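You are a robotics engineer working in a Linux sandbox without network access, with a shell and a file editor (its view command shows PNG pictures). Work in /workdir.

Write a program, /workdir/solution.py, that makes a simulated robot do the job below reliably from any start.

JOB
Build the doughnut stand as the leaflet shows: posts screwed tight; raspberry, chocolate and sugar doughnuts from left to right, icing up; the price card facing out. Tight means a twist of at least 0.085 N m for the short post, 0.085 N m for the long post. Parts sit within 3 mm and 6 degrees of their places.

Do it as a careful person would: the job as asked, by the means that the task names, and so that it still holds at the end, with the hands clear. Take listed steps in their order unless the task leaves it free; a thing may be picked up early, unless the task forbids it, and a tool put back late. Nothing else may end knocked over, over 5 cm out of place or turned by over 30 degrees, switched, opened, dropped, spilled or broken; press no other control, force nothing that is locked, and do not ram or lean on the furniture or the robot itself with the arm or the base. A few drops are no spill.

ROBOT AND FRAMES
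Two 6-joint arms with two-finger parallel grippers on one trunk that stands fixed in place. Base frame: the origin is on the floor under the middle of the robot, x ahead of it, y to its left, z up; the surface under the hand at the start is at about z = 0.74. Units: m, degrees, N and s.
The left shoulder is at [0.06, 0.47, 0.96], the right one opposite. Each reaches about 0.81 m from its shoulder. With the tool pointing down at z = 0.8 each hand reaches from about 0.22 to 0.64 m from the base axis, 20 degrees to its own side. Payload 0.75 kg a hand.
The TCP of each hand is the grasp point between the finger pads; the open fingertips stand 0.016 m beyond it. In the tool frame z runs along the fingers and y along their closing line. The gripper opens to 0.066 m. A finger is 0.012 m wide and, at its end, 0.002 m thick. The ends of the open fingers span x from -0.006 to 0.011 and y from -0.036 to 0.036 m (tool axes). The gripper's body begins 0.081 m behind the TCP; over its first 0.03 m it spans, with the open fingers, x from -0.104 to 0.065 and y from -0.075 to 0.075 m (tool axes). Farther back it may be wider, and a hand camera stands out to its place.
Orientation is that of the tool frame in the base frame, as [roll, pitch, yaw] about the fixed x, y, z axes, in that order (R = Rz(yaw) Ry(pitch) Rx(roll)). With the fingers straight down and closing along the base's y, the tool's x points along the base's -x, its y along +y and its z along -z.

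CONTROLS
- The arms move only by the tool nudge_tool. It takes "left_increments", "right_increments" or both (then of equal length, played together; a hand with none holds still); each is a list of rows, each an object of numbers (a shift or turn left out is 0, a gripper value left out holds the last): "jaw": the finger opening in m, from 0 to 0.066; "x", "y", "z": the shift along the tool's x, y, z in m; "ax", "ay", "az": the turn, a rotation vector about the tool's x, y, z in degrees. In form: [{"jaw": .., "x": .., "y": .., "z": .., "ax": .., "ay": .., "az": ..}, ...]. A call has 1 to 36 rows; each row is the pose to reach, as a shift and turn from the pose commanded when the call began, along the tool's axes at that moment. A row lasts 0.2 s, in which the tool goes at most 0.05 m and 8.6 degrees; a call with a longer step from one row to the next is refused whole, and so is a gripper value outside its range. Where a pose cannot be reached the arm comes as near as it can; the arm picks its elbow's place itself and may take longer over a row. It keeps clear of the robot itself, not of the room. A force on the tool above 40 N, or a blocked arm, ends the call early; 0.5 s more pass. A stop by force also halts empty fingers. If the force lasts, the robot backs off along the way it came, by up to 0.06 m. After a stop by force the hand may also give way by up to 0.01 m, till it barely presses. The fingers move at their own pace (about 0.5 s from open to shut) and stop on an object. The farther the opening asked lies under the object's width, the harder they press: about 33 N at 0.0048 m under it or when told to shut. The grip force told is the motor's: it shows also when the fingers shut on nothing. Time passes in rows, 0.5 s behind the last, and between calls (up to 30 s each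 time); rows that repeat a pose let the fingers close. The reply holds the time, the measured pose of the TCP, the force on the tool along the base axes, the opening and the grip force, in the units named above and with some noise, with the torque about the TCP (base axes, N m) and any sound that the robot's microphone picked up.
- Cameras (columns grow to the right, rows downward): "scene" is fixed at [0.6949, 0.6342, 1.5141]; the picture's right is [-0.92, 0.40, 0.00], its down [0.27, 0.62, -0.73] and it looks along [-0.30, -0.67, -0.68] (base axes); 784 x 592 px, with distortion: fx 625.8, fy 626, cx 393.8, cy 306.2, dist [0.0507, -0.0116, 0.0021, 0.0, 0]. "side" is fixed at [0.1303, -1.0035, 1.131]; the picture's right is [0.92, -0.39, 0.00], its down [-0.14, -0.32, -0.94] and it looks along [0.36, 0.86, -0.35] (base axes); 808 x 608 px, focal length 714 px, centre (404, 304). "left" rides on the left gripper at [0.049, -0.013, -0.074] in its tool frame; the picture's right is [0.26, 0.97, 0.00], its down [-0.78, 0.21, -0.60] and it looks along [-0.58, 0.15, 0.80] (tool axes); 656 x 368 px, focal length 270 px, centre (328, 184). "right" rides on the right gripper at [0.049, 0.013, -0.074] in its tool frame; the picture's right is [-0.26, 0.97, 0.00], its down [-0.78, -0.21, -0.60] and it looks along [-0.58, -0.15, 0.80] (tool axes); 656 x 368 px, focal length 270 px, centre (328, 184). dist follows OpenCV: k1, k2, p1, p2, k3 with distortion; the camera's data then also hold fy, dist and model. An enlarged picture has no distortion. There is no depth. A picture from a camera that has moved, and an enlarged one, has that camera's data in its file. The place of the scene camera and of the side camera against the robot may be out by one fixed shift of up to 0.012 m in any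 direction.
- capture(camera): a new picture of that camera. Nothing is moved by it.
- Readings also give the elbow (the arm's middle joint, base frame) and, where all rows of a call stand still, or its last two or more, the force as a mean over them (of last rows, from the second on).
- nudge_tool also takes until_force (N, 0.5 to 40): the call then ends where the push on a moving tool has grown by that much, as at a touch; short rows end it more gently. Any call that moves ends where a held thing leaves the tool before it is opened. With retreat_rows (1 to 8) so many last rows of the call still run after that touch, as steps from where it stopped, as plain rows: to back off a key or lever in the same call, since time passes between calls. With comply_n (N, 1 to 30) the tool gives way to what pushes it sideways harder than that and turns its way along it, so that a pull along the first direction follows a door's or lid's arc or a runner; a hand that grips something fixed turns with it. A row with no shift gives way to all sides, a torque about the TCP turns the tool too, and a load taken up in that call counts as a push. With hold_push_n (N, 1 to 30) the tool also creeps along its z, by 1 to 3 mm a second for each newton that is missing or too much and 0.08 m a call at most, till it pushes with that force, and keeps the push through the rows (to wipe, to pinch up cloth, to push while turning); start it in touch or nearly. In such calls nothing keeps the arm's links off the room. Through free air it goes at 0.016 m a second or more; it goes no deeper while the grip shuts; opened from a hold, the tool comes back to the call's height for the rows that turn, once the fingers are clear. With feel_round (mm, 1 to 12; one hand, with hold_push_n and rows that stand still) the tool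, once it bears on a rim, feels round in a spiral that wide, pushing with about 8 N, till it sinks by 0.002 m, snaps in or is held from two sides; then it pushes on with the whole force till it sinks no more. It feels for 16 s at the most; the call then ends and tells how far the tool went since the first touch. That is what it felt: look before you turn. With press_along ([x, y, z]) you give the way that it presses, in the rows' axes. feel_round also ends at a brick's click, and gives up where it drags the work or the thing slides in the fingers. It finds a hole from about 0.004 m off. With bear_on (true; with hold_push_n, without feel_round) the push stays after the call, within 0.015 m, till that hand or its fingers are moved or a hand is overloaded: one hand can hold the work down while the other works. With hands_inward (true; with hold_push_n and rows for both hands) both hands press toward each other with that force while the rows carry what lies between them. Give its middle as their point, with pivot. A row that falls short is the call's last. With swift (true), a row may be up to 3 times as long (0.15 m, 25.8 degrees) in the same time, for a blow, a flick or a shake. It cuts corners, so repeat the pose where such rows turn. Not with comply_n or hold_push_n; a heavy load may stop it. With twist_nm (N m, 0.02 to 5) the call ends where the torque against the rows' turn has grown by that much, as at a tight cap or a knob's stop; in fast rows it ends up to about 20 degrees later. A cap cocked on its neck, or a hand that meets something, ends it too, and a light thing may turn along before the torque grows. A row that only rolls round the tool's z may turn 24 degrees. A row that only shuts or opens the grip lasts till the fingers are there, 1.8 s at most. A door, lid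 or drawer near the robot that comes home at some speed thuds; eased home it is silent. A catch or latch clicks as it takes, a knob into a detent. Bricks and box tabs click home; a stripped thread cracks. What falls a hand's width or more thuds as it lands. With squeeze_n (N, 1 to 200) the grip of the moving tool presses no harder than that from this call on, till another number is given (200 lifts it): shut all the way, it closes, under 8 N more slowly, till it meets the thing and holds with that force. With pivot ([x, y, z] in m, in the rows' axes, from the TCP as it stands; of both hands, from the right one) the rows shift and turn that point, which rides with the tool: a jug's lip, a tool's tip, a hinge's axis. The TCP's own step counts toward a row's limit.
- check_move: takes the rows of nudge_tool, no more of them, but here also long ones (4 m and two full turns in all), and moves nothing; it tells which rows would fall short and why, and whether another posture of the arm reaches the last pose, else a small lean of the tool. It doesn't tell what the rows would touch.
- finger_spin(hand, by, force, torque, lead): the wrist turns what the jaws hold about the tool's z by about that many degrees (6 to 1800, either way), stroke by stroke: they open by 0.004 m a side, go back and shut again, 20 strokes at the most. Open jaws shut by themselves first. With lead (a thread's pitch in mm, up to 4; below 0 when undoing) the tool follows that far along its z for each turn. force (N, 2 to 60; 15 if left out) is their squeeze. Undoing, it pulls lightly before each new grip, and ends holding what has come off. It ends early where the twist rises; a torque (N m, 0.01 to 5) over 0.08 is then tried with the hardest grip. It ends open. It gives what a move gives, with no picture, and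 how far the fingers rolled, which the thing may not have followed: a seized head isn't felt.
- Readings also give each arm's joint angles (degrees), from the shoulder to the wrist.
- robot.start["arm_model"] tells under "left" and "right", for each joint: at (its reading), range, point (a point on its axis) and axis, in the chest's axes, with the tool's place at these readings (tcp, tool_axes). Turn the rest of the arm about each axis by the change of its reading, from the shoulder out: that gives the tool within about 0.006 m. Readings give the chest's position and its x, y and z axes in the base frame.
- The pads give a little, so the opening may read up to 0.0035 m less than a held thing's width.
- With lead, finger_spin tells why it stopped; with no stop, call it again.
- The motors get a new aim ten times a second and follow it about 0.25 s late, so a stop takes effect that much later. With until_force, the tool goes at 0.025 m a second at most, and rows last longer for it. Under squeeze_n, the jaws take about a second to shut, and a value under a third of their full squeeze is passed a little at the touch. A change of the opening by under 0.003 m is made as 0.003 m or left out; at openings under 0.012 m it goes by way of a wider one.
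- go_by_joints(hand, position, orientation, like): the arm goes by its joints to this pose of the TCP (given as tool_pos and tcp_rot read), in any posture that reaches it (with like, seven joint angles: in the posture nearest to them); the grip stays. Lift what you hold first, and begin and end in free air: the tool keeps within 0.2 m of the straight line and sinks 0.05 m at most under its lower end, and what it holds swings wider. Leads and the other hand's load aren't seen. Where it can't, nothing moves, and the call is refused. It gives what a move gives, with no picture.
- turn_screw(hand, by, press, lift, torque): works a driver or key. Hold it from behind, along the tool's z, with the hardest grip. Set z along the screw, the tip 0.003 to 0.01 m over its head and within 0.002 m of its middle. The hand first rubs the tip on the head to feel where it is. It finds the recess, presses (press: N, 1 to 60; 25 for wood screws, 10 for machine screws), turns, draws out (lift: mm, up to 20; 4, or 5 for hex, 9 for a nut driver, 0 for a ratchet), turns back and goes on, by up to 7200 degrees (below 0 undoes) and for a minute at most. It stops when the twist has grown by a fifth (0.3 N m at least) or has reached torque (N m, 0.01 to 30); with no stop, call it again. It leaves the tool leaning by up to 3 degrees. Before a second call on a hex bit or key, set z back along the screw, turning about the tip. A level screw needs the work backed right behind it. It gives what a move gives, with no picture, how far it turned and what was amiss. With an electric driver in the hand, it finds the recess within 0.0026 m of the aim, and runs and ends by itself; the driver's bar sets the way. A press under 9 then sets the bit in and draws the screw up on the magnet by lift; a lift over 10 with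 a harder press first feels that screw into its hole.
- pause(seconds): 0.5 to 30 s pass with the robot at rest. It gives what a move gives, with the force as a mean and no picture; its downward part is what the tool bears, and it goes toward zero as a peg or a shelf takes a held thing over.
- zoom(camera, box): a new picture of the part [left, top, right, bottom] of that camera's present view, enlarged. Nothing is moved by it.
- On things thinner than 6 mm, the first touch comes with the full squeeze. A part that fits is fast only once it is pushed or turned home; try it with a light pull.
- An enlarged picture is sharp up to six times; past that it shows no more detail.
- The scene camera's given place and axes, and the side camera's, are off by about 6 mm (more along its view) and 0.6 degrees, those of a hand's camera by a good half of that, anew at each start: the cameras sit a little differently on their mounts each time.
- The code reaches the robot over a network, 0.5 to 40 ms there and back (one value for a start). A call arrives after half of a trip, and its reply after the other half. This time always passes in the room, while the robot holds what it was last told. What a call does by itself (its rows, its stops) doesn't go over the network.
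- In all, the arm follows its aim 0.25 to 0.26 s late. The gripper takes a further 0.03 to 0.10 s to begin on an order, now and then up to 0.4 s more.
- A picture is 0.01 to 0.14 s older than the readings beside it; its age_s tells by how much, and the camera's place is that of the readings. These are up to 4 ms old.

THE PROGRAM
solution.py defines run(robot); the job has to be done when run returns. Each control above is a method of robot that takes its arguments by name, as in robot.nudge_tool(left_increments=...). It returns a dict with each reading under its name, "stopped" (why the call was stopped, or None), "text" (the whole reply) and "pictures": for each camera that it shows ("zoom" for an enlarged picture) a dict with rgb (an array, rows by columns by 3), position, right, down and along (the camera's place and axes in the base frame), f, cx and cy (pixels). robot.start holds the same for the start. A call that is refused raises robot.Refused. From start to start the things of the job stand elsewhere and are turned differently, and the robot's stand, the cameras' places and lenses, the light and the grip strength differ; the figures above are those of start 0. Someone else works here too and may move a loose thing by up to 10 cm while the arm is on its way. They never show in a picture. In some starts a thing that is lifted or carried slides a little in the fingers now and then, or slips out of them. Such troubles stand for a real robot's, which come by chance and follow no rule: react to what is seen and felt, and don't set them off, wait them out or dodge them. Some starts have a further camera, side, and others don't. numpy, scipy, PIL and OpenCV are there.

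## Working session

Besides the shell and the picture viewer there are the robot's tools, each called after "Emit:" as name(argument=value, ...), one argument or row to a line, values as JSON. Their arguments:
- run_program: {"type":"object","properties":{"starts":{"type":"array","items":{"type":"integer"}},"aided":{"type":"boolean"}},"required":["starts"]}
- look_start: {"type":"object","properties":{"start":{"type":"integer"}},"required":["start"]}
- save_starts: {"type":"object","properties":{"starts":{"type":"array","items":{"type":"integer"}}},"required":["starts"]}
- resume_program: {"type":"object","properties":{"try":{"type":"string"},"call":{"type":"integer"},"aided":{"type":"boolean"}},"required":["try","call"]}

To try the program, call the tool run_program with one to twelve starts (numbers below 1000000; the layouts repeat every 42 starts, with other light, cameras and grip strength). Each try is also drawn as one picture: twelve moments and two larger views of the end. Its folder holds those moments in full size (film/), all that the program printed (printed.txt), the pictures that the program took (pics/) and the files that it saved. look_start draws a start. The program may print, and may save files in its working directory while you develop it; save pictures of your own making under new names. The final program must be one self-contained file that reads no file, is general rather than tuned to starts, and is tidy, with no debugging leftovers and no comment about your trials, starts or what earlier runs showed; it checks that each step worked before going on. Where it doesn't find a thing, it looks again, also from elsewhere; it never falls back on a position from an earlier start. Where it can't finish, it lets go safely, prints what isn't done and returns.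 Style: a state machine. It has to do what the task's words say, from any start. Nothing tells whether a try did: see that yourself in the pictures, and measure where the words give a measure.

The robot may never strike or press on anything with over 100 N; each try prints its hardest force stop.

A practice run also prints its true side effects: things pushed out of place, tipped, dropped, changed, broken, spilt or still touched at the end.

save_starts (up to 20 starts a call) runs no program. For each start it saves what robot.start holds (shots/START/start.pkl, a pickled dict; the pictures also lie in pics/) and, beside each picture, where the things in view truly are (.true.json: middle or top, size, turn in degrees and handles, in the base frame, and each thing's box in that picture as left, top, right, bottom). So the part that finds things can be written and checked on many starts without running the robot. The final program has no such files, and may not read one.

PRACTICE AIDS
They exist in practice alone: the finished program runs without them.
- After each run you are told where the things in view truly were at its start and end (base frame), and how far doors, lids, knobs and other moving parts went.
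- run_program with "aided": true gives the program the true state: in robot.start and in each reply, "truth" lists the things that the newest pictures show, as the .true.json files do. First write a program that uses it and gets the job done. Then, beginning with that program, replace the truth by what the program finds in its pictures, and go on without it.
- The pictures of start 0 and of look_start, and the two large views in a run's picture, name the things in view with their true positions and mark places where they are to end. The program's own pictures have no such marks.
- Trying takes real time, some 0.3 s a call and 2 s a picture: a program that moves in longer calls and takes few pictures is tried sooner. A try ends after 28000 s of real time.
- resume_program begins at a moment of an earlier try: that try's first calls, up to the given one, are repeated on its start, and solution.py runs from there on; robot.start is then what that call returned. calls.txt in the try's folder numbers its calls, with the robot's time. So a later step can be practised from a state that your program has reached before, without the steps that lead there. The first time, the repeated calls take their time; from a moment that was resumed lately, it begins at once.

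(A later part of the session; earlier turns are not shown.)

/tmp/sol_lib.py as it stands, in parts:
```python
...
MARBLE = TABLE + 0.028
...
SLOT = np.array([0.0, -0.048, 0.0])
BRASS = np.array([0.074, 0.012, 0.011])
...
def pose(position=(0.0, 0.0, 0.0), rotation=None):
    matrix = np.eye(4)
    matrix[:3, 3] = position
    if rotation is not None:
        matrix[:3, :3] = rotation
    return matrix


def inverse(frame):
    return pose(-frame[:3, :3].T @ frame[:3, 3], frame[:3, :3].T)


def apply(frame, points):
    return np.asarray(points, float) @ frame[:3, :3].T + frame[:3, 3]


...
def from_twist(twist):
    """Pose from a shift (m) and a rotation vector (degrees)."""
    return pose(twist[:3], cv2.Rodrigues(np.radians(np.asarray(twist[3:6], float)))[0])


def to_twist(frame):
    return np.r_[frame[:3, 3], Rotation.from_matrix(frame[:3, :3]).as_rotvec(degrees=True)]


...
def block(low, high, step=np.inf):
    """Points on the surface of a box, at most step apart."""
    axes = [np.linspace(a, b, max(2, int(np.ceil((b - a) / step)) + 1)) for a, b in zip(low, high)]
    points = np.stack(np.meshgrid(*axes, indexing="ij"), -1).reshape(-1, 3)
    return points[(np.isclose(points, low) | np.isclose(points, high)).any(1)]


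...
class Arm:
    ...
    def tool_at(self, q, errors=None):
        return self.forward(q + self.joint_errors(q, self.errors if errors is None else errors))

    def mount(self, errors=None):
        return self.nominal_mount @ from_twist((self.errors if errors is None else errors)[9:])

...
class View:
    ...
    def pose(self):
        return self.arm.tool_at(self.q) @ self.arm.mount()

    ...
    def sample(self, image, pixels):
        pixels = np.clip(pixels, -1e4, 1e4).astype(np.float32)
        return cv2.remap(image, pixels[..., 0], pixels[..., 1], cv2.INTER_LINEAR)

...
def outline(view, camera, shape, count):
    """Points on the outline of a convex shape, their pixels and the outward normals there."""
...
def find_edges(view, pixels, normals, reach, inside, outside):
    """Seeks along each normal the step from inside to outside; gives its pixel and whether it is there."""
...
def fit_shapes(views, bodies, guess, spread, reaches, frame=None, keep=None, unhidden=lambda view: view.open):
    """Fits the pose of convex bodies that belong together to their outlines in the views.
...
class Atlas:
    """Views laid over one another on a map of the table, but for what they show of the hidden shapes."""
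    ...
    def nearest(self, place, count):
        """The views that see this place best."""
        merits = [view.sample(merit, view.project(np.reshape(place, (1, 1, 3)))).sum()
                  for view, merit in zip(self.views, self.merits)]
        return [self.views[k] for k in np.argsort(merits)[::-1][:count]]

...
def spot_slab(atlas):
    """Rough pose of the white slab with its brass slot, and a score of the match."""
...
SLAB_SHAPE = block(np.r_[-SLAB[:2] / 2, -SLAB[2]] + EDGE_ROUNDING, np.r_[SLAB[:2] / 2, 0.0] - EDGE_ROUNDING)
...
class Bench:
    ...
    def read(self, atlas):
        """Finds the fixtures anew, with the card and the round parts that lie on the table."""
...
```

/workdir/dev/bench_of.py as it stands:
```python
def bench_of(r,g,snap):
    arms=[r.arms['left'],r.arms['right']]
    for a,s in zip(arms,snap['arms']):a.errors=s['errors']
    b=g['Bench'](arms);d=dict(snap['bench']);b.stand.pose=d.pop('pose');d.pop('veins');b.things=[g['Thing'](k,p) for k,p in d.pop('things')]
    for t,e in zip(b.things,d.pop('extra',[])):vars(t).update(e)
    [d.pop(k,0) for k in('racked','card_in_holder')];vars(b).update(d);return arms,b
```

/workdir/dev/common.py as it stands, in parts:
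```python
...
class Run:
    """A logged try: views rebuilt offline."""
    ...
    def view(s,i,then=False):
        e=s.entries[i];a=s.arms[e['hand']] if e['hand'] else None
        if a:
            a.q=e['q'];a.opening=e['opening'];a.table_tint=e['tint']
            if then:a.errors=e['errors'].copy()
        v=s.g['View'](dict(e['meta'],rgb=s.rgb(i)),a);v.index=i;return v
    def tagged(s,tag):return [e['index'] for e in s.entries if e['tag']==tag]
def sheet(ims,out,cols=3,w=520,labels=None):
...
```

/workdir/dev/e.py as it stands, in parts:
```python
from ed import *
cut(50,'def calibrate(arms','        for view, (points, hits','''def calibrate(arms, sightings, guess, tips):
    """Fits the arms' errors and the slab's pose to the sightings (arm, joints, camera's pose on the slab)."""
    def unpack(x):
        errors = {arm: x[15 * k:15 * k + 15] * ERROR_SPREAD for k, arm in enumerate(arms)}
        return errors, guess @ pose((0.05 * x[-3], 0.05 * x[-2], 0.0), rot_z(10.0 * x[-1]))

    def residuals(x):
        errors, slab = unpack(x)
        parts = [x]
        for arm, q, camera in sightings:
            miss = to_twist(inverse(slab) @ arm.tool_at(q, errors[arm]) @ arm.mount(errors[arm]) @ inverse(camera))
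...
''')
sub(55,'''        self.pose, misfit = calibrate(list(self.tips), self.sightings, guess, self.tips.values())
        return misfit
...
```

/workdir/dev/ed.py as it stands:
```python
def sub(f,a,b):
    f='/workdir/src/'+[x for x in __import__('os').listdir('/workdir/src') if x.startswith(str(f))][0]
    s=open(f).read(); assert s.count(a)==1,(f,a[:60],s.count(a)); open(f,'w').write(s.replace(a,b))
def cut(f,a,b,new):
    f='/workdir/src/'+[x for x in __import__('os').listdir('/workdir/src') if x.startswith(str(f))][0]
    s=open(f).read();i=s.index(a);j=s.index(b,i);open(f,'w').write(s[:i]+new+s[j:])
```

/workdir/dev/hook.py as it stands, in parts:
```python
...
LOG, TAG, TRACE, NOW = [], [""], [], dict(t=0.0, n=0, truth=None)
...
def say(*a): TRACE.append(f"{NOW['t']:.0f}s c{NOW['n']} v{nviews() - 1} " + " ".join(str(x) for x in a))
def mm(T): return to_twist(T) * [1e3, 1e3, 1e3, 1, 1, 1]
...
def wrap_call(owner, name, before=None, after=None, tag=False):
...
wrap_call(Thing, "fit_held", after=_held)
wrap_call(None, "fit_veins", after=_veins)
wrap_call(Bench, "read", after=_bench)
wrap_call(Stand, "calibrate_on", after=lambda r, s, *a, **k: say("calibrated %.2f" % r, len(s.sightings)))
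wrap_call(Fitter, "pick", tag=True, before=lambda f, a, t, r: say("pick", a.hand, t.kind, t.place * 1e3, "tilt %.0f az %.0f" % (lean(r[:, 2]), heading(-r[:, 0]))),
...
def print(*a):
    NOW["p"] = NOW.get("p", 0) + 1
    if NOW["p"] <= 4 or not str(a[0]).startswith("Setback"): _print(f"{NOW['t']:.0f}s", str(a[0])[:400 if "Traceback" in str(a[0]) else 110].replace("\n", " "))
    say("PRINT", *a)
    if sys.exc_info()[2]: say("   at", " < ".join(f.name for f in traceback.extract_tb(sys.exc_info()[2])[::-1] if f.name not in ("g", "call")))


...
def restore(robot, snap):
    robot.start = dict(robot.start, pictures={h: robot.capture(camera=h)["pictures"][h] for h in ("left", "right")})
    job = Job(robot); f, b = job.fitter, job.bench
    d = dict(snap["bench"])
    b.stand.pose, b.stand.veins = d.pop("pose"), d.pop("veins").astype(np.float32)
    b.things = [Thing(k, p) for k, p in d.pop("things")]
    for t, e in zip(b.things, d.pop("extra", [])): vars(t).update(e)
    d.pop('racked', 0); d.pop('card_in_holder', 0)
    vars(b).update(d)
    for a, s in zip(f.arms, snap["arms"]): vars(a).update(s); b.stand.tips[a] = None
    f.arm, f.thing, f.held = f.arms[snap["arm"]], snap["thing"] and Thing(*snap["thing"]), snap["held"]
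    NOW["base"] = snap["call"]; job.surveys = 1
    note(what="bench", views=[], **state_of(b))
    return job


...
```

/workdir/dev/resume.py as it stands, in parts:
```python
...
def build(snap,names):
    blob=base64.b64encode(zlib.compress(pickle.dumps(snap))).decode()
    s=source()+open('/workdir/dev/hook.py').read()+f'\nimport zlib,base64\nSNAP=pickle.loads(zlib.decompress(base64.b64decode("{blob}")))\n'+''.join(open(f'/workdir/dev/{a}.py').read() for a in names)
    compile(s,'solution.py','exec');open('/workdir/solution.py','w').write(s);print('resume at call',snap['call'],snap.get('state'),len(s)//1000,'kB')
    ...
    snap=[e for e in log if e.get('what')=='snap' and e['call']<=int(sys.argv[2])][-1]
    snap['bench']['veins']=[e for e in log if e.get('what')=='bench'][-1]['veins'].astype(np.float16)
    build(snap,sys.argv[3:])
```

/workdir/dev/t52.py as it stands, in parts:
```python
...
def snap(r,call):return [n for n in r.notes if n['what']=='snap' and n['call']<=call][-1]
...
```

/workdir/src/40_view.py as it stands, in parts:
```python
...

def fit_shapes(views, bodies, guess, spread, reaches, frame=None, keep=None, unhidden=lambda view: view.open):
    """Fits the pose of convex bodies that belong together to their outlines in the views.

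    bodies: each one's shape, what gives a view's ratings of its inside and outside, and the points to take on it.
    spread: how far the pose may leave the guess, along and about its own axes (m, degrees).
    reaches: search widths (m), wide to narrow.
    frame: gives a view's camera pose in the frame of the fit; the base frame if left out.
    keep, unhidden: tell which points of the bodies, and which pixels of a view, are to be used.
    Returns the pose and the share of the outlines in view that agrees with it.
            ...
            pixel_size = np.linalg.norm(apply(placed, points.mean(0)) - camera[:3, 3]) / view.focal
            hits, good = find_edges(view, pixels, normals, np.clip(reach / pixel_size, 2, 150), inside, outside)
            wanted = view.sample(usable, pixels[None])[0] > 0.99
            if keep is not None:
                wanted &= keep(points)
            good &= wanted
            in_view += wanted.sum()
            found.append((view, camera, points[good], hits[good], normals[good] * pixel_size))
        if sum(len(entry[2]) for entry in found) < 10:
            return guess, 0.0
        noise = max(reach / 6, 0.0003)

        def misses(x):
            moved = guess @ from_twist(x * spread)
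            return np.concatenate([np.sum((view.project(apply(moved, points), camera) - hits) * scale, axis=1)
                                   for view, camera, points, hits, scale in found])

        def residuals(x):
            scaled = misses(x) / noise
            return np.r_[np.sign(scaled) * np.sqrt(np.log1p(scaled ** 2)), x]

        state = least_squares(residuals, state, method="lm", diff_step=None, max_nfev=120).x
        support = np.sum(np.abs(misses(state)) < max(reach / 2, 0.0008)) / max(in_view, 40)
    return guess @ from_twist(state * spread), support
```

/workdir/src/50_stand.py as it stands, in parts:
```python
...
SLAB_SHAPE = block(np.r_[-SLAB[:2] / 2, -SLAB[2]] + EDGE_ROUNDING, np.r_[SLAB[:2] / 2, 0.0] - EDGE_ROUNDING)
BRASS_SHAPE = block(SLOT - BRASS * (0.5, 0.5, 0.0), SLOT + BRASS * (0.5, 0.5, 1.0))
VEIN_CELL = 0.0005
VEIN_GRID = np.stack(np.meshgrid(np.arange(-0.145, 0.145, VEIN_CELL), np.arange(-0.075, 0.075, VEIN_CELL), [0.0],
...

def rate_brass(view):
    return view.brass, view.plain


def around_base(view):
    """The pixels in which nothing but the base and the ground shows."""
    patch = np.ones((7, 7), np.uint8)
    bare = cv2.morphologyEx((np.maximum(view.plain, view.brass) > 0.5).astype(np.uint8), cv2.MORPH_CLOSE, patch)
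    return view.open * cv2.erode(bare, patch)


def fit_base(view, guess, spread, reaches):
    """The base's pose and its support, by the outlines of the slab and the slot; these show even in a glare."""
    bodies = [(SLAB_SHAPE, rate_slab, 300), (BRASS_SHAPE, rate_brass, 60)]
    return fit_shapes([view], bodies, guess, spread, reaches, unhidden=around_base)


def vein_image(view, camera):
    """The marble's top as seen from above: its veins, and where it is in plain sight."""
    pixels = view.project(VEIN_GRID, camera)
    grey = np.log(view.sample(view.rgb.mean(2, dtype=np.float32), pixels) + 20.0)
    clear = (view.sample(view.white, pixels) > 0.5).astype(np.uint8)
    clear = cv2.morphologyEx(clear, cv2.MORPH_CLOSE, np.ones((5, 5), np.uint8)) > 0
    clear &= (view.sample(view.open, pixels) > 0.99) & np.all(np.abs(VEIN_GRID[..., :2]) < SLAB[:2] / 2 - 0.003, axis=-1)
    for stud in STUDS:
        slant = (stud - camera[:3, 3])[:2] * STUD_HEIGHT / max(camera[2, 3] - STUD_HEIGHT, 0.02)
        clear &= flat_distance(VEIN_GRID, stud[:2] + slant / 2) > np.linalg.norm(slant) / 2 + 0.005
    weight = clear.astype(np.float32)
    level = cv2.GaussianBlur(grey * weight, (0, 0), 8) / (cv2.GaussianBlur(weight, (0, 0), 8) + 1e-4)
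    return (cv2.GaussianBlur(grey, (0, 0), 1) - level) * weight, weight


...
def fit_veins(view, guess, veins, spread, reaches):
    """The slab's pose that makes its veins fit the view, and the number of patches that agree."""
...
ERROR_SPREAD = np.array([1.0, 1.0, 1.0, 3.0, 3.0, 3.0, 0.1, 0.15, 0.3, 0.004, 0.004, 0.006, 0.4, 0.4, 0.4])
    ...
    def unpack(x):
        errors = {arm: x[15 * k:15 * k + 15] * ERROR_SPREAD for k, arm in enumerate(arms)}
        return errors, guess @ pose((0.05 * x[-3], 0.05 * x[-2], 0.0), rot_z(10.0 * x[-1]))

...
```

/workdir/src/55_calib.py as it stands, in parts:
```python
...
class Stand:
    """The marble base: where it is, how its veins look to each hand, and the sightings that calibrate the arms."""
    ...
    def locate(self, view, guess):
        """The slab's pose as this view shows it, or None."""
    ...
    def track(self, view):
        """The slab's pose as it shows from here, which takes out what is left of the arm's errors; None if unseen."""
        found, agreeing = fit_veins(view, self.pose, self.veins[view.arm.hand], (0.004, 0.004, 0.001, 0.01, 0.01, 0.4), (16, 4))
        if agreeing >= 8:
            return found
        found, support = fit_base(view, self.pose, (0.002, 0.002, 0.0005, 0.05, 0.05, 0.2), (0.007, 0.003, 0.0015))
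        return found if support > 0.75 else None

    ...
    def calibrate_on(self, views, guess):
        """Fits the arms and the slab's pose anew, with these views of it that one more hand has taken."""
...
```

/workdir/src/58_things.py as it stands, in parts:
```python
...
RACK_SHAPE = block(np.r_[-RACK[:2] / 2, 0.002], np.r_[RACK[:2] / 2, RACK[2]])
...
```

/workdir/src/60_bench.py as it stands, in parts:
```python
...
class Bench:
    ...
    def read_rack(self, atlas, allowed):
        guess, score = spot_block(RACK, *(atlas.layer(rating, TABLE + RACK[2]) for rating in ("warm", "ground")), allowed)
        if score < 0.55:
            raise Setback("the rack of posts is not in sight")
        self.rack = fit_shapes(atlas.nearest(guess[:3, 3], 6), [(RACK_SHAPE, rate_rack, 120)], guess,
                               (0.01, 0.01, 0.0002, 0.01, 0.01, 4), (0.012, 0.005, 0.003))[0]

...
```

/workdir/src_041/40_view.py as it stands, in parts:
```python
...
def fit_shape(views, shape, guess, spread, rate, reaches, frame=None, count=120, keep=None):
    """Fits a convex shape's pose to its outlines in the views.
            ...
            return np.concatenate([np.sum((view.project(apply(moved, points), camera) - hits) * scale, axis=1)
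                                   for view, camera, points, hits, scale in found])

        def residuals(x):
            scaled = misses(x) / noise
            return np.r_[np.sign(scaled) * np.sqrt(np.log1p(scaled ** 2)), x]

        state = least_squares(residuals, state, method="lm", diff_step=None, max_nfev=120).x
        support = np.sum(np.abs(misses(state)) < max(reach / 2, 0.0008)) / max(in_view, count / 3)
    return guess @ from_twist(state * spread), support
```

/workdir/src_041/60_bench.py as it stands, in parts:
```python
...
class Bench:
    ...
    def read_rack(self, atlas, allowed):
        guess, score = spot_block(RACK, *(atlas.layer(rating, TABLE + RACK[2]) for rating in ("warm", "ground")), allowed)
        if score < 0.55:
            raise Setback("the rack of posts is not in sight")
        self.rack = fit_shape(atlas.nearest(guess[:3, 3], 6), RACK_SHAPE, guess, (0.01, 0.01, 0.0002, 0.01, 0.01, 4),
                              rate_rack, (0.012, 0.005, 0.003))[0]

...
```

```bash
cd /workdir/dev; python3 - <<'E'
s=open('e.py').read()
i=s.index("sub(55,'''        self.pose, misfit")
head='''from ed import *
f='/workdir/src/50_stand.py';s=open(f).read();i=s.index('    start = np.r_[np.concatenate([arm.errors')
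open(f,'w').write(s[:i]+"""    start = np.r_[np.concatenate([arm.errors / ERROR_SPREAD for arm in arms]), np.zeros(3)]
    errors, slab = unpack(least_squares(residuals, start, method="lm", max_nfev=40 * len(start)).x)
    for arm in arms:
        arm.errors = errors[arm]
    return slab


""")
'''
open('e.py','w').write(head+s[i:])
E
python3 e.py; python3 - <<'E'
import re
s=open('/workdir/dev/hook.py').read()
s=s.replace('say("calibrated %.2f" % r, len(s.sightings))','say("calibrated", len(s.sightings), s.sightings[-1][0].errors / ERROR_SPREAD)')
s=s.replace('d.pop("pose"), d.pop("veins").astype(np.float32)','d.pop("pose"), {h: v.astype(np.float32) for h, v in d.pop("veins").items()}')
s=s.replace('wrap_call(None, "fit_veins", after=_veins)','''wrap_call(None, "fit_veins", after=_veins)
wrap_call(None, "fit_base", after=lambda r, view, guess, *a: TAG[0] != "calibrate" and say("   outlines s%.2f" % r[1], mm(inverse(guess) @ r[0])[[0, 1, 2, 5]]))''')
open('/workdir/dev/hook.py','w').write(s)
s=open('/workdir/dev/resume.py').read()
s=s.replace("    snap['bench']['veins']=[e for e in log if e.get('what')=='bench'][-1]['veins'].astype(np.float16)","    v=[e for e in log if e.get('what')=='bench'][-1]['veins'];v=v if isinstance(v,dict) else dict(left=v,right=v)\n    snap['bench']['veins']={h:x.astype(np.float16) for h,x in v.items()}")
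open('/workdir/dev/resume.py','w').write(s)
s=open('/workdir/dev/bench_of.py').read().replace("g['Bench'](arms)","g['Bench']()");open('/workdir/dev/bench_of.py','w').write(s)
E
cat > t73.py <<'E'
# full calibration offline, then locate/track on given views
from t52 import *
import sys
def cal(name):
    r=Run(name,globals());st=Stand();good={h:a.errors.copy() for h,a in r.arms.items()}
    for a in r.arms.values():a.errors=np.zeros(15)
    ci=r.tagged('calibrate')
    for h,arm in r.arms.items():
        idx=[i for i in ci if r.entries[i]['hand']==h][:8]
        guess=st.pose if st.pose is not None else spot_slab(Atlas([r.view(i) for i in range(9)]))[0]
        views=[r.view(i) for i in idx];n=len(st.sightings);st.calibrate_on(views,guess)
        print(name,h,len(st.sightings)-n,'patches',[fit_veins(v,st.pose,st.veins[h],(.01,.01,.01,3,3,3),(8,3))[1] for v in views])
    for h,arm in r.arms.items():
        qs=[e['q'] for e in r.entries if e['hand']==h];e=arm.errors
        d=np.array([to_twist(inverse(arm.tool_at(q,good[h]))@arm.tool_at(q,e)) for q in qs])
        print('   ',h,'hand-eye',to_twist(arm.mount(good[h])@inverse(arm.mount(e)))[:3]*1e3,'pos %.1f rot %.2f'%(np.linalg.norm(d[:,:3],axis=1).max()*1e3,np.linalg.norm(d[:,3:],axis=1).max()),e/ERROR_SPREAD)
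    return r,st
if __name__=='__main__':
    for n in('041_start42','041_start51','037_start23','039_start20'):cal(n)
    r,st=cal('041_start50');st.pose=snap(r,414)['bench']['pose']
    for i in(102,103):
        f=st.track(r.view(i));print(i,None if f is None else to_twist(inverse(st.pose)@f)*[1e3,1e3,1e3,1,1,1])
    for i in range(104,112):
        f=st.locate(r.view(i),st.pose);print(i,None if f is None else to_twist(inverse(st.pose)@f)*[1e3,1e3,1e3,1,1,1])
E
python3 t73.py
```

```text
041_start42 left 8 patches [259, 252, 239, 245, 264, 252, 250, 248]
041_start42 right 6 patches [0, 0, 0, 0, 0, 0, 0, 0]
    left hand-eye [ 0.01  0.   -0.46] pos 4.5 rot 0.55 [-0.39 -0.08  0.47 -0.32 -0.19 -0.84  0.11 -0.17  0.06  0.34  0.8   0.49  0.49 -0.24 -0.15]
    right hand-eye [-2.54 -1.52 -5.48] pos 11.3 rot 3.77 [ 0.24  0.6  -0.1   0.38 -0.56  0.81 -0.05 -1.27 -0.43  0.19 -1.17  0.45  1.48  0.09  0.15]
041_start51 left 8 patches [264, 210, 256, 240, 244, 244, 248, 257]
041_start51 right 8 patches [260, 288, 289, 246, 256, 195, 296, 265]
    left hand-eye [ 0.14  0.06 -0.32] pos 0.9 rot 0.12 [ 0.06  0.41 -0.08 -0.55 -0.24 -1.53 -0.24 -0.62  0.65 -0.83  0.84 -0.83 -0.03 -0.98 -0.23]
    right hand-eye [ 0.17  0.02 -1.02] pos 1.1 rot 0.18 [ 0.66  0.21  0.02 -0.37 -0.87  0.03 -0.12 -0.94  0.37  0.58 -0.43 -0.61 -0.11  0.46  0.31]
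037_start23 left 8 patches [211, 242, 215, 215, 207, 235, 243, 244]
037_start23 right 7 patches [212, 223, 230, 196, 231, 216, 196, 209]
    left hand-eye [ 0.08  0.01 -0.55] pos 1.4 rot 0.15 [ 1.3   0.38  0.24 -1.44  0.23  0.08 -0.15 -0.63  0.38  1.12 -0.28  0.21 -0.69  0.28  0.14]
    right hand-eye [-0.28  0.08  0.55] pos 1.5 rot 0.20 [ 0.48 -0.05  0.11 -0.18 -0.    0.15  0.05 -0.02  0.14  0.5   0.43 -0.45 -1.04  0.   -0.14]
039_start20 left 7 patches [240, 228, 249, 225, 254, 162, 220, 118]
039_start20 right 8 patches [243, 245, 256, 281, 249, 278, 256, 233]
    left hand-eye [-0.02  0.01 -0.29] pos 1.2 rot 0.11 [ 0.71 -0.22  0.44 -0.54 -0.09  0.98  0.18 -0.3   0.57  0.81 -0.37 -0.51 -0.06 -0.06 -0.11]
    right hand-eye [-0.47 -0.03  0.89] pos 0.8 rot 0.11 [-0.14  0.12 -0.03 -0.12  0.34 -0.29 -0.1   0.23  0.55 -0.38 -0.41 -0.26  0.42 -0.31 -0.31]
041_start50 left 8 patches [137, 148, 152, 152, 131, 134, 128, 135]
041_start50 right 8 patches [259, 262, 206, 211, 226, 256, 285, 252]
    left hand-eye [-0.16  0.05  0.14] pos 1.0 rot 0.10 [ 0.28  0.1   0.24 -0.62 -0.13 -0.69 -0.04 -0.06  0.22 -0.57  0.39  1.    0.15  0.39  0.3 ]
    right hand-eye [-0.3  -0.05  0.87] pos 1.1 rot 0.16 [ 0.71  0.26 -0.   -0.37 -0.41 -0.04 -0.04 -0.51  0.7   0.58  0.8  -0.13 -0.24  0.51  0.25]
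102 None
103 None
104 [-0.86  0.15 -0.16 -0.01  0.39  0.02]
105 [-1.35  0.82 -0.4   0.02 -0.15  0.03]
106 [-1.34 -0.61  0.33  0.15  0.34  0.04]
107 [-1.2   0.32  1.08 -0.03  0.1   0.12]
108 [-0.84  0.04 -0.01  0.03  0.31 -0.  ]
109 [-1.21  0.68 -0.55  0.06 -0.02  0.02]
110 [-1.48 -0.48  0.25  0.16  0.38  0.04]
111 [-1.37  0.39  0.79 -0.03  0.08  0.06]
```

```bash
cd /workdir/dev; cat > t74.py <<'E'
from t73 import *
def draw(v,frame,bodies,reach=4):
    im=v.rgb.copy();cam=inverse(frame)@v.pose;u=around_base(v);im[u<.5]//=2
    for shape,rate,c in bodies:
        P,pix,nor=outline(v,cam,shape,c);hits,good=find_edges(v,pix,nor,reach,*rate(v));w=v.sample(u,pix[None])[0]>.99
        size=apply(inverse(cam),P)[:,2]/v.focal;res=np.abs(np.sum((hits-pix)*nor,1))*size
        for p,g,k,e in zip(pix,good,w,res):
            if k:cv2.circle(im,tuple(int(x) for x in np.rint(p)),1,(0,0,255) if g and e<.0008 else (255,160,0) if g else (255,0,0),-1)
    return im
B=[(SLAB_SHAPE,rate_slab,300),(BRASS_SHAPE,rate_brass,60)]
if __name__=='__main__':
    r,st=cal('041_start50');st.pose=snap(r,414)['bench']['pose'];ims=[]
    for i in(102,103):
        v=r.view(i);f,s=fit_base(v,st.pose,(0.002,0.002,0.0005,0.05,0.05,0.2),(0.007,0.003,0.0015));print(s,to_twist(inverse(st.pose)@f)*[1e3,1e3,1e3,1,1,1]);ims.append(draw(v,f,B))
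    r,st=cal('041_start42')
    for i in range(26,34):
        v=r.view(i);f,s=fit_base(v,st.pose,(0.03,0.03,0.02,5,5,8),(0.035,0.015,0.006,0.003,0.002));print(i,s,to_twist(inverse(st.pose)@f)*[1e3,1e3,1e3,1,1,1]);ims.append(draw(v,f,B))
    sheet(ims[:8],'b.png',2,656)
E
python3 t74.py
```

```text
041_start50 left 8 patches [137, 148, 152, 152, 131, 134, 128, 135]
041_start50 right 8 patches [259, 262, 206, 211, 226, 256, 285, 252]
    left hand-eye [-0.16  0.05  0.14] pos 1.0 rot 0.10 [ 0.28  0.1   0.24 -0.62 -0.13 -0.69 -0.04 -0.06  0.22 -0.57  0.39  1.    0.15  0.39  0.3 ]
    right hand-eye [-0.3  -0.05  0.87] pos 1.1 rot 0.16 [ 0.71  0.26 -0.   -0.37 -0.41 -0.04 -0.04 -0.51  0.7   0.58  0.8  -0.13 -0.24  0.51  0.25]
0.7180851063829787 [-1.26  0.44 -0.77  0.01  0.   -0.04]
0.6993865030674846 [-1.22  1.02 -0.28  0.    0.01 -0.06]
041_start42 left 8 patches [259, 252, 239, 245, 264, 252, 250, 248]
041_start42 right 6 patches [0, 0, 0, 0, 0, 0, 0, 0]
    left hand-eye [ 0.01  0.   -0.46] pos 4.5 rot 0.55 [-0.39 -0.08  0.47 -0.32 -0.19 -0.84  0.11 -0.17  0.06  0.34  0.8   0.49  0.49 -0.24 -0.15]
    right hand-eye [-2.54 -1.52 -5.48] pos 11.3 rot 3.77 [ 0.24  0.6  -0.1   0.38 -0.56  0.81 -0.05 -1.27 -0.43  0.19 -1.17  0.45  1.48  0.09  0.15]
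26 0.9563636363636364 [-0.24 -0.27 -0.89  0.56  0.09  0.06]
27 0.9578544061302682 [ 0.04 -0.21  0.08  0.12  0.21 -0.06]
28 0.8245614035087719 [ 0.67  0.45 -1.52  0.    0.36  0.24]
29 0.8422619047619048 [ 0.43  0.03  1.02 -0.56  0.16  0.03]
30 0.9779179810725552 [-0.15 -0.46  1.07  0.05  0.08 -0.05]
31 0.7071428571428572 [ 0.19 -1.82  0.87  0.2   0.55  0.06]
32 0.7364620938628159 [-0.42 -0.6   1.41 -0.45  0.14  0.07]
33 0.8944281524926686 [-0.22  0.54 -0.66  0.1  -0.2   0.06]
```

View /workdir/out/b.png

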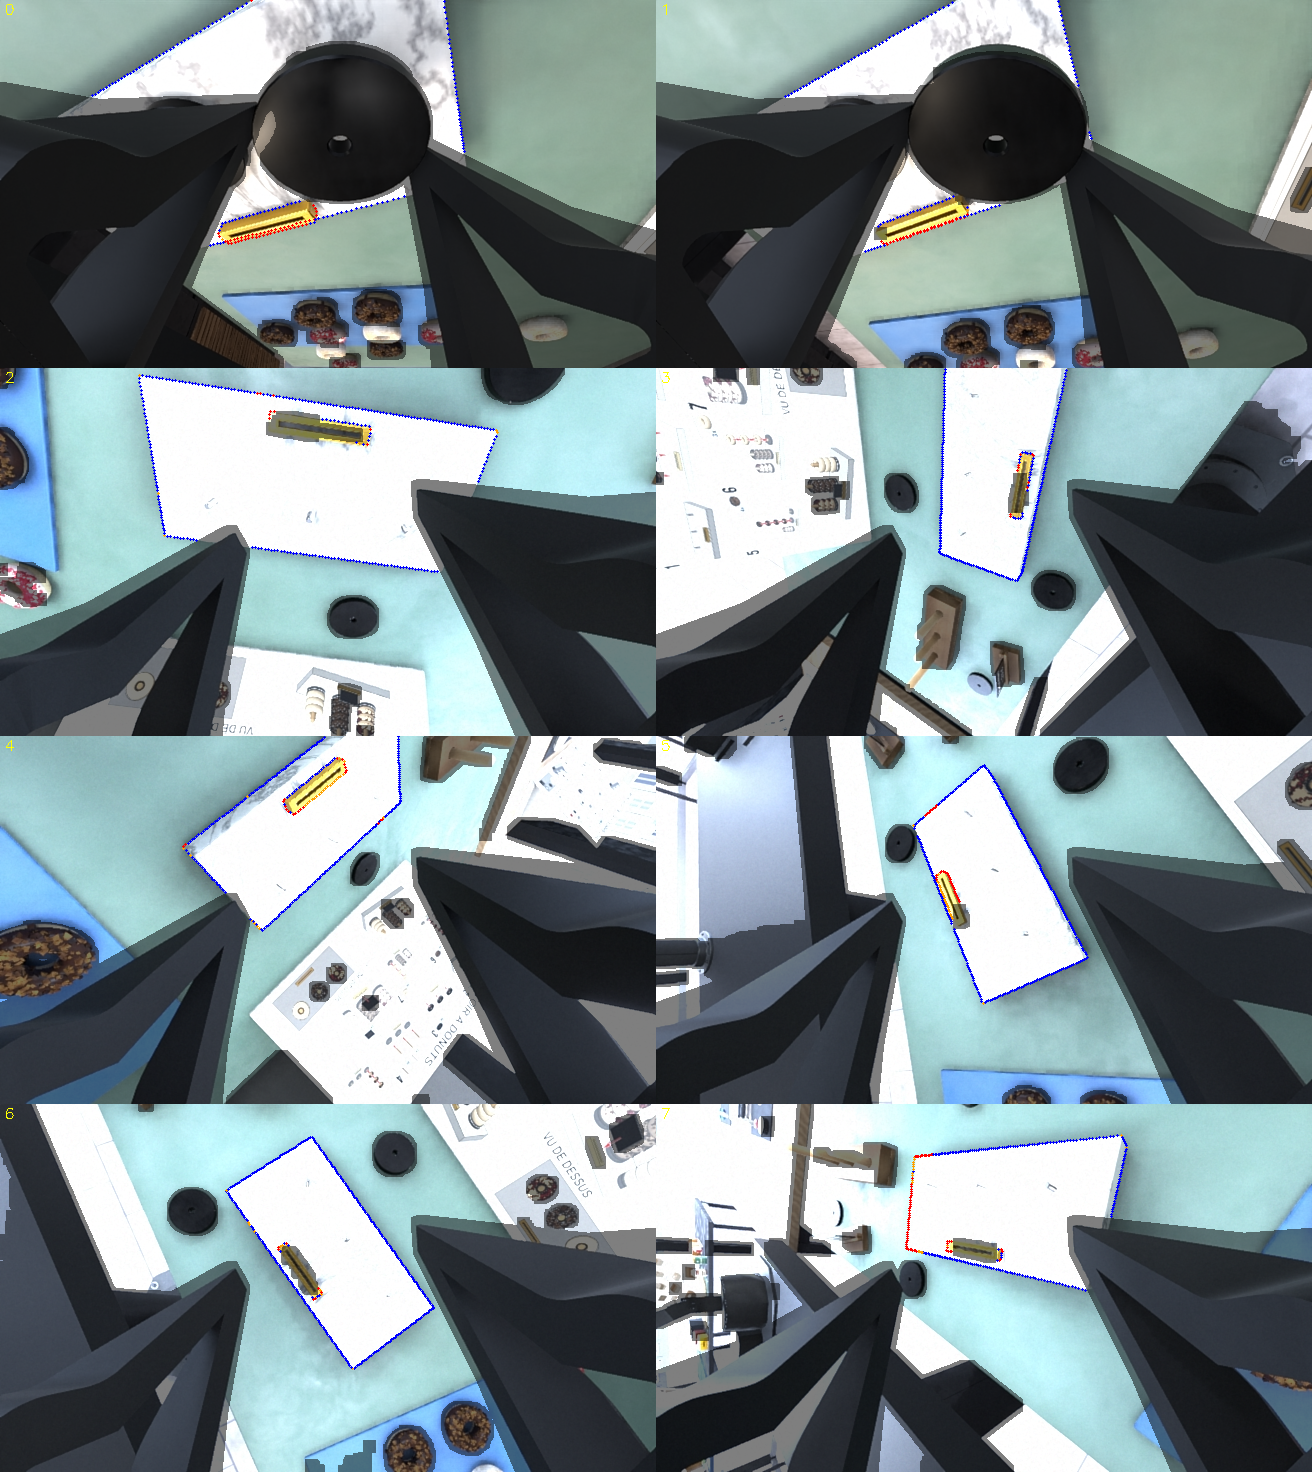

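```bash
cd /workdir/dev; cp ../src_041/58_things.py ../src/58_things.py; cat > e.py <<'E'
from ed import *
cut(40,'def fit_shapes(','        if sum(len(entry[2])','''def fit_shape(views, shape, guess, spread, rate, reaches, frame=None, count=120, keep=None, unhidden=lambda view: view.open):
    """Fits a convex shape's pose to its outlines in the views.

    spread: how far the pose may leave the guess, along and about its own axes (m, degrees).
    rate: gives a view's ratings of the inside and the outside. reaches: search widths (m), wide to narrow.
    frame: gives a view's camera pose in the frame of the fit; the base frame if left out.
    keep, unhidden: tell which points of the shape, and which pixels of a view, are to be used.
    Returns the pose and the share of the outline in view that agrees with it.
    """
    spread, state, support = np.asarray(spread, float), np.zeros(6), 0.0
    sights = [(view, view.pose if frame is None else frame(view), unhidden(view), rate(view)) for view in views]
    for reach in reaches:
        placed, found, in_view = guess @ from_twist(state * spread), [], 0
        for view, camera, usable, (inside, outside) in sights:
            points, pixels, normals = outline(view, inverse(placed) @ camera, shape, count)
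            pixel_size = np.linalg.norm(apply(placed, points.mean(0)) - camera[:3, 3]) / view.focal
            hits, good = find_edges(view, pixels, normals, np.clip(reach / pixel_size, 2, 150), inside, outside)
            wanted = view.sample(usable, pixels[None])[0] > 0.99
            if keep is not None:
                wanted &= keep(points)
            good &= wanted
            in_view += wanted.sum()
            found.append((view, camera, points[good], hits[good], normals[good] * pixel_size))
''')
sub(40,'max(in_view, 40)','max(in_view, count / 3)')
sub(60,'''        self.rack = fit_shapes(atlas.nearest(guess[:3, 3], 6), [(RACK_SHAPE, rate_rack, 120)], guess,
                               (0.01, 0.01, 0.0002, 0.01, 0.01, 4), (0.012, 0.005, 0.003))[0]''','''        self.rack = fit_shape(atlas.nearest(guess[:3, 3], 6), RACK_SHAPE, guess, (0.01, 0.01, 0.0002, 0.01, 0.01, 4),
                              rate_rack, (0.012, 0.005, 0.003))[0]''')
sub(50,'''BRASS_SHAPE = block(SLOT - BRASS * (0.5, 0.5, 0.0), SLOT + BRASS * (0.5, 0.5, 1.0))
''','')
cut(50,'def rate_brass(view)','def vein_image','''def around_slab(view):
    """The pixels in which nothing but the marble and the ground shows."""
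    patch = np.ones((7, 7), np.uint8)
    return view.open * cv2.erode(cv2.morphologyEx((view.plain > 0.5).astype(np.uint8), cv2.MORPH_CLOSE, patch), patch)


def fit_slab(view, guess, spread, reaches):
    """The slab's pose and its support, by its outline; this shows even where a glare hides the veins."""
    return fit_shape([view], SLAB_SHAPE, guess, spread, rate_slab, reaches, count=200, unhidden=around_slab)


''')
s=open('/workdir/src/55_calib.py').read().replace('fit_base(','fit_slab(');open('/workdir/src/55_calib.py','w').write(s)
s=open('/workdir/dev/hook.py').read().replace('"fit_base"','"fit_slab"');open('/workdir/dev/hook.py','w').write(s)
E
python3 e.py; cat > t75.py <<'E'
# later close views: how far the veins put the slab from where the arm expects it
from t73 import *
import io,contextlib
def metric(r,st,veins):
    out={}
    for n in r.notes:
        if n['what']!='veins' or n['n']<30:continue
        e=r.entries[n['view']]
        if e['tag']=='find_base':continue
        v=r.view(n['view']);h=e['hand']
        f,k=fit_veins(v,n['found'],veins[h],(0.004,0.004,0.003,0.01,0.01,0.4),(16,4))
        if k>=20:out.setdefault(h,[]).append((f[2,3]-MARBLE)*1e3)
    return {h:(np.mean(a),np.std(a),len(a)) for h,a in out.items()}
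R=[]
for name in sys.argv[1:]:
    r=Run(name,globals());old=[n for n in r.notes if n['what']=='bench'][0]['veins'];a=metric(r,None,dict(left=old,right=old))
    with contextlib.redirect_stdout(io.StringIO()):r,st=cal(name)
    b=metric(r,st,st.veins)
    for h in a:print(name,h,'old',np.array(a[h]),'new',np.array(b[h]));R.append((a[h][0],b[h][0]))
print(np.sqrt(np.mean(np.square(R),0)),np.mean(R,0))
E
python3 t75.py 041_start51 041_start52 041_start63 037_start23 039_start20 039_start13 039_start28 039_start30 039_start5 037_start1
```

```text
041_start51 left old [ 0.12  0.35 27.  ] new [ 0.13  0.34 27.  ]
041_start51 right old [-0.12  0.43  8.  ] new [0.19 0.32 8.  ]
041_start52 left old [ 0.06  0.29 28.  ] new [ 0.07  0.29 28.  ]
041_start52 right old [-0.08  0.34  6.  ] new [0.03 0.3  6.  ]
041_start63 left old [ 0.3   0.24 26.  ] new [ 0.31  0.23 26.  ]
041_start63 right old [-0.25  0.39 12.  ] new [ 0.14  0.43 12.  ]
037_start23 left old [ 0.66  0.55 19.  ] new [ 0.69  0.57 19.  ]
037_start23 right old [-0.62  0.17 20.  ] new [-0.53  0.22 20.  ]
039_start20 left old [-0.09  0.42 13.  ] new [-0.11  0.53 13.  ]
039_start20 right old [ 1.19  0.22 18.  ] new [ 1.14  0.35 18.  ]
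039_start13 left old [-0.55  0.52 18.  ] new [-0.53  0.48 18.  ]
039_start13 right old [-0.04  0.29 11.  ] new [-0.19  0.25 11.  ]
039_start28 left old [-0.35  0.21 26.  ] new [-0.2   0.21 26.  ]
039_start30 right old [ 0.86  0.19 18.  ] new [ 0.48  0.16 18.  ]
039_start30 left old [ 0.34  0.24 12.  ] new [ 0.41  0.26 12.  ]
039_start5 left old [ 0.2   0.35 18.  ] new [ 0.21  0.35 18.  ]
039_start5 right old [-0.58  0.29 16.  ] new [-0.42  0.23 16.  ]
037_start1 left old [ 0.18  0.42 22.  ] new [ 0.22  0.43 22.  ]
037_start1 right old [0.71 0.24 2.  ] new [0.86 0.13 2.  ]
[0.49 0.46] [0.1  0.15]
```

```bash
cd /workdir/dev; cat > t76.py <<'E'
from t52 import *
S=[];W=[];rng=np.random.default_rng(0)
for name in sys.argv[1:]:
    r=Run(name,globals())
    for n in r.notes:
        if n['what']!='veins' or r.entries[n['view']]['tag'] in('find_base','calibrate'):continue
        v=r.view(n['view']);f,s=fit_slab(v,n['guess'],(0.002,0.002,0.0005,0.05,0.05,0.2),(0.007,0.003,0.0015));S.append(s)
        if n['n']<8:print(name,n['view'],r.entries[n['view']]['tag'],'%.2f'%s,to_twist(inverse(n['guess'])@f)[[0,1,2,5]]*[1e3,1e3,1e3,1])
        a=rng.uniform(0,6.3);d=rng.uniform(.01,.08);g=n['guess']@pose((d*np.cos(a),d*np.sin(a),0))
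        W.append(fit_slab(v,g,(0.002,0.002,0.0005,0.05,0.05,0.2),(0.007,0.003,0.0015))[1])
print(np.percentile(S,[0,1,5,50]),np.percentile(W,[50,90,97,99,100]))
E
python3 t76.py 041_start50 041_start51 039_start20 039_start14 036_start24 036_start25 039_start31 037_start23; cd ..; grep -n -B14 -A22 "missed the post" runs/041_start63/trace.txt | cut -c1-170; cat src/30_arm.py | sed -n 130,270p
```

```text
041_start50 102 fit_disc 0.99 [-0.51  0.71 -0.99  0.03]
041_start50 103 fit_disc 0.87 [-0.45  1.35 -0.55  0.  ]
041_start51 170 insert_card 0.00 [0. 0. 0. 0.]
039_start20 144 stand_post 0.46 [ 0.59 -0.67 -0.01  0.18]
039_start20 201 read_stack 0.99 [0.71 0.62 0.07 0.06]
039_start20 203 retake_ring 0.95 [0.12 0.11 0.07 0.07]
039_start20 204 retake_ring 0.90 [-0.12 -0.34  0.64  0.14]
039_start20 264 read_stack 0.85 [ 0.36 -0.28  0.08  0.01]
039_start20 266 read_stack 0.93 [ 0.12 -0.48  0.53  0.01]
039_start14 82 fit_disc 0.51 [ 0.52 -0.13 -1.01  0.03]
039_start14 374 thread_ring 0.33 [-1.18  0.19 -0.04 -0.01]
039_start14 408 insert_card 0.87 [-1.49  0.01 -0.79 -0.24]
036_start24 145 insert_card 0.16 [ 0.    0.3  -0.    0.01]
036_start24 149 insert_card 0.16 [ 0.   -0.22  0.   -0.06]
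036_start24 153 insert_card 0.16 [ 0.    0.12 -0.   -0.06]
036_start24 157 insert_card 0.16 [ 0.    0.29 -0.   -0.02]
036_start24 161 insert_card 0.16 [-0.   -0.15  0.   -0.01]
036_start24 165 insert_card 0.16 [ 0.    0.14 -0.   -0.06]
036_start24 169 insert_card 0.16 [-0.   -0.05  0.   -0.03]
036_start25 143 insert_card 0.00 [0. 0. 0. 0.]
039_start31 261 thread_ring 0.42 [ 0.33  0.17 -0.65  0.07]
037_start23 105 stand_post 0.00 [0. 0. 0. 0.]
037_start23 131 thread_ring 0.00 [0. 0. 0. 0.]
[0.   0.   0.2  0.93] [0.   0.62 0.82 0.89 0.99]
63-382s c224 v63    held long post [ 0.7 -0.4 -0.5] [ 0.2 -0.2  0.1] s1.00
64-382s c224 v63    picked True 0.0126 33.3
65-382s c224 v63 stand_post 1
66-387s c226 v64    held long post [ 0.3 -0.  -0.2] [0.  0.2 0.1] s0.96
67-387s c226 v64    veins 126 [ 0.4 -0.1  0.1  0. ]
68-393s c231 v64    press -1.7 of 8.0 [ 0.9 -0.8]
69-396s c234 v64    play 1.4
70-401s c239 v64    press 2.6 of 8.0 [-0.5 -0.5]
71-404s c242 v64    play 0.3
72-404s c243 v65    held long post [ 1.2  0.2 -0.4] [-0.2  0.4  0.1] s0.97
73-409s c246 v65 == call 246 POSTS
74-409s c246 v65 tighten 1
75-410s c248 v66    veins 116 [ 0.3 -0.4  0.4  0. ]
76-410s c248 v66    fit long post  [-0.3  2.5  1.9  0.9  0.1 -0. ] s0.95
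77:438s c266 v66 PRINT Setback in POSTS: the fingers missed the post on its stud
78-438s c266 v66    at take_post < tighten < posts < work
79-443s c269 v66 survey
80-506s c308 v84 find_base
81-510s c310 v85    veins 95 [ 1.8  0.1 -1.3 -0. ]
82-510s c310 v85 bench {'disc': 0, 'card': 1, 'raspberry': 3, 'chocolate': 4, 'sugar': 3, 'overturned doughnut': 0, 'short post': 0, 'long post': 0} base [385.9  75.8] 45
83-542s c323 v91 posts ['short post', 'short post'] [['disc'], ['disc'], ['disc']]
84-559s c330 v94 study True raspberry [ 581.7 -253.2  756.5] lean 0 to 0 {'name': 'mini raspberry doughnut', 'centre': [0.585, -0.254, 0.756], 'size': [0.056, 0.053, 0.02
85-572s c336 v97 study True raspberry [ 296.7 -419.5  758.6] lean 11 to -92 {'name': 'mini raspberry doughnut', 'centre': [0.3, -0.419, 0.756], 'size': [0.056, 0.053, 0.0
86-602s c349 v103 seek long post [array([432.,  68., 787.]), array([ 260., -300.,  749.]), array([ 464., -324.,  761.])]
87-617s c355 v106 study True long post [431.3  67.1 784.7] lean 89 to -27 {'name': 'marble stand base', 'centre': [0.388, 0.077, 0.762], 'size': [0.27, 0.13, 0.045], 'yaw
88-617s c355 v106 == call 355 TIDY
89-617s c355 v106 ferry
90-630s c358 v107 pick right long post [384.2  91.4 783.5] tilt 57 az 1
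91-638s c362 v109    fit long post  [-3.6 -2.   0.4 -0.7  1.5  0. ] s0.79
92-640s c364 v110    fit long post  [ 1.1  0.4 -0.9 -0.1  0.   0. ] s0.94
93-647s c369 v111    held long post [ 0.4 -0.1 -0.8] [ 0.1  0.5 -0.1] s1.00
94-647s c369 v111    picked True 0.0122 33.1
95-647s c369 v111 set_down [284. 192. 740.]
96-656s c373 v111    press 1.7 of 0.0 [-0.3 -1.1]
97-659s c375 v111 == call 375 POSTS
98-659s c375 v111 pick left long post [283.7 190.9 740. ] tilt 0 az -50
99-677s c381 v113    fit long post  [ 3.5 -1.2  1.3 -0.1 -0.1  0. ] s1.00
        self.q = q + np.linalg.lstsq(slopes, misses, rcond=None)[0]
        self.opening = reply[self.hand + "_opening"]
        self.reply = reply

    # ---- motion
    def lag(self, q, way):
        """How far each joint ends from its command when it moves the given way (-1, 0 or 1)."""
        shoulder, elbow, wrist = self.weight_torques(q)
        sag = np.array([0.0, 0.165 * shoulder, 0.15 * elbow, 0.0, 0.1 + 0.3 * wrist, 0.0])
        friction = np.array([0.30, 0.108 * abs(shoulder), 0.42, 0.18, 0.22, 0.40])
        trim = np.where(way == 0, self.lag_trim.mean(1), self.lag_trim[np.arange(6), (way > 0).astype(int)])
        return sag - way * friction + trim

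    def sync(self):
        """Makes the commanded pose known again, without moving."""
        command = self.q - self.lag(self.q, np.zeros(6))
        command[2] = max(command[2], JOINT_LOW[2] - 6.0)
        tool = self.forward(command)
        self.take_reading(self.robot.go_by_joints(
            hand=self.hand, position=tool[:3, 3].tolist(), like=np.insert(command, 2, 0.0).tolist(),
            orientation=Rotation.from_matrix(tool[:3, :3]).as_euler("xyz", degrees=True).tolist()))
        self.command = command

    def nudge(self, twists, **options):
        rows = [dict(zip(("x", "y", "z", "ax", "ay", "az"), map(float, twist)), jaw=min(float(self.jaw), WIDE_OPEN))
                for twist in twists]
        self.command = None
        self.take_reading(self.robot.nudge_tool(**{self.hand + "_increments": rows}, **options))
        if "out of reach" in self.reply["text"]:
            raise Setback(f"the {self.hand} arm fell short of a pose")

    def send(self, commands, **options):
        """Plays joint commands, a row each, with rows put in between where a step is too long."""
        if self.command is None:
            self.sync()
        rows = [self.command]
        for command in commands:
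            step = to_twist(inverse(self.forward(rows[-1])) @ self.forward(command))
            parts = int(max(np.linalg.norm(step[:3]) / 0.045, np.linalg.norm(step[3:]) / 8.0)) + 1
            rows += list(np.linspace(rows[-1], command, parts + 1)[1:])
        for first in range(1, len(rows), 36):
            origin = inverse(self.forward(self.command))
            batch = rows[first:first + 36]
            self.nudge([to_twist(origin @ self.forward(row)) for row in batch], **options)
            if self.reply["stopped"]:
                raise Setback(f"the {self.hand} arm was stopped: {self.reply['stopped']}")
            self.command = batch[-1]

    def follow(self, path, learn=True, rest=0):
        """Leads the joints along a path, commanding each ahead by its friction."""
        if self.command is None:
            self.sync()
        way, anchor, commands = np.zeros(6), self.q.copy(), []
        for q in path:
            moving = np.abs(q - anchor) > (0.04, 0.07, 0.08, 0.1, 0.1, 0.3)
            way = np.where(moving, np.sign(q - anchor), way)
            anchor = np.where(moving, q, anchor)
            commands.append(q - self.lag(q, way))
        self.send(commands + commands[-1:] * rest)
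        miss = self.q - path[-1]
        if learn and np.abs(miss).max() < 2.0:
            for joint in np.flatnonzero(way):
                self.lag_trim[joint, int(way[joint] > 0)] += 0.4 * miss[joint]
            self.lag_trim = np.clip(self.lag_trim, -0.7, 0.7)

    def line_path(self, start, goal, speed):
        """Joints along a straight line of the tool, a row apart; None if a part is out of reach."""
        twist = to_twist(inverse(start) @ goal)
        rows = int(max(np.linalg.norm(twist[:3]) / (0.2 * speed), np.linalg.norm(twist[3:]) / 5.0)) + 1
        path = [self.joints_for(start @ from_twist(twist * (row + 1) / rows)) for row in range(rows)]
        return None if any(q is None for q in path) else path

    def line(self, goal, speed=0.05, **options):
        path = self.line_path(self.tool, goal, speed)
        if path is None:
            raise Setback(f"a pose is out of the {self.hand} arm's reach")
        self.follow(path, **options)

    def glide(self, corners, speed=0.2):
        """Runs through joint corners with a soft start and a soft stop."""
        corners = np.array([self.q] + list(corners))
        tools = [self.forward(q) for q in corners]
        steps = [to_twist(inverse(a) @ b) for a, b in zip(tools, tools[1:])]
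        rows = np.cumsum([0.0] + [max(np.linalg.norm(step[:3]) / (0.2 * speed), np.linalg.norm(step[3:]) / 7.5,
                                      np.abs(turn).max() / 7.5, 1e-3)
                                  for step, turn in zip(steps, np.diff(corners, axis=0))])
        count = int(np.ceil(rows[-1])) + 3
        paces = np.minimum(1.0, np.minimum(np.arange(1, count + 1), np.arange(count, 0, -1)) / 3.0)
        stations = np.cumsum(paces) / paces.sum() * rows[-1]
        self.follow([np.array([np.interp(s, rows, column) for column in corners.T]) for s in stations], rest=1)

    def settle(self, goal, point=FINGERTIP, level=0.0007, height=0.001, tries=8):
        """Corrects the pose until a point of the tool is within the tolerances of its place."""
        for _ in range(tries):
            miss = apply(self.tool, point) - apply(goal, point)
            if np.hypot(miss[0], miss[1]) <= level and abs(miss[2]) <= height:
                return True
            self.line(goal)
        return False

    def grip(self, opening, squeeze=200, rows=3):
        """Sets the fingers while the arm stands still."""
        self.jaw = opening
        if self.command is None:
            self.nudge(np.zeros((rows, 6)), squeeze_n=squeeze)
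        else:
            self.send([self.q - self.lag(self.q, np.zeros(6))] * rows, squeeze_n=squeeze)

    def roll(self, degrees, pace=20.0, **options):
        """Turns the tool about its own axis; tells whether the turn ran to its end."""
        if self.command is None:
            self.sync()
        angles, command = np.linspace(0, degrees, int(abs(degrees) / pace) + 2)[1:], self.command
        self.nudge([(0, 0, 0, 0, 0, angle) for angle in angles], **options)
        self.command = None if self.reply["stopped"] else command + np.eye(6)[5] * self.side * degrees
        return not self.reply["stopped"]

    def haul(self, shift):
        """Pulls a heavy load along a level line, bearing a part of its weight, for as far as the arm's strength goes."""
        start, length = self.tool, np.linalg.norm(shift)
        force, progress = 4.0 * shift / length + 6.0 * UP, []
        while len(progress) < 8 or progress[-1] > progress[-8] + 0.003:
            progress.append((self.tool[:3, 3] - start[:3, 3]) @ shift / length)
            behind, aim = (shifted(start, shift * min(1.0, (progress[-1] + ahead) / length) + 0.002 * UP) for ahead in (0.0, 0.01))
            origin, q = self.joints_for(behind), self.joints_for(aim)
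            if progress[-1] > length - 0.004 or self.opening < 0.001 or origin is None or q is None:
                return
            _, points, axes = self.chain(q)
            free = q - self.lag(q, np.sign(q - origin) * (np.abs(q - origin) > 0.1))
            give = COMPLIANCE[:, None] * np.cross(axes, aim[:3, 3] - points)
            while flat_distance(self.forward(free + give @ force)[:3, 3], self.forward(self.q)[:3, 3]) > MOST_LEAD:
                force[:2] *= 0.95
            self.send(np.linspace(self.command, free + give @ force, 3)[1:])
            force += (200.0, 200.0, 1500.0) * (aim[:3, 3] - self.tool[:3, 3])
            force[2] = np.clip(force[2], -3.0, 20.0)

    # ---- the hand's camera
    def look(self):
        return View(self.robot.capture(camera=self.hand)["pictures"][self.hand], self)
```

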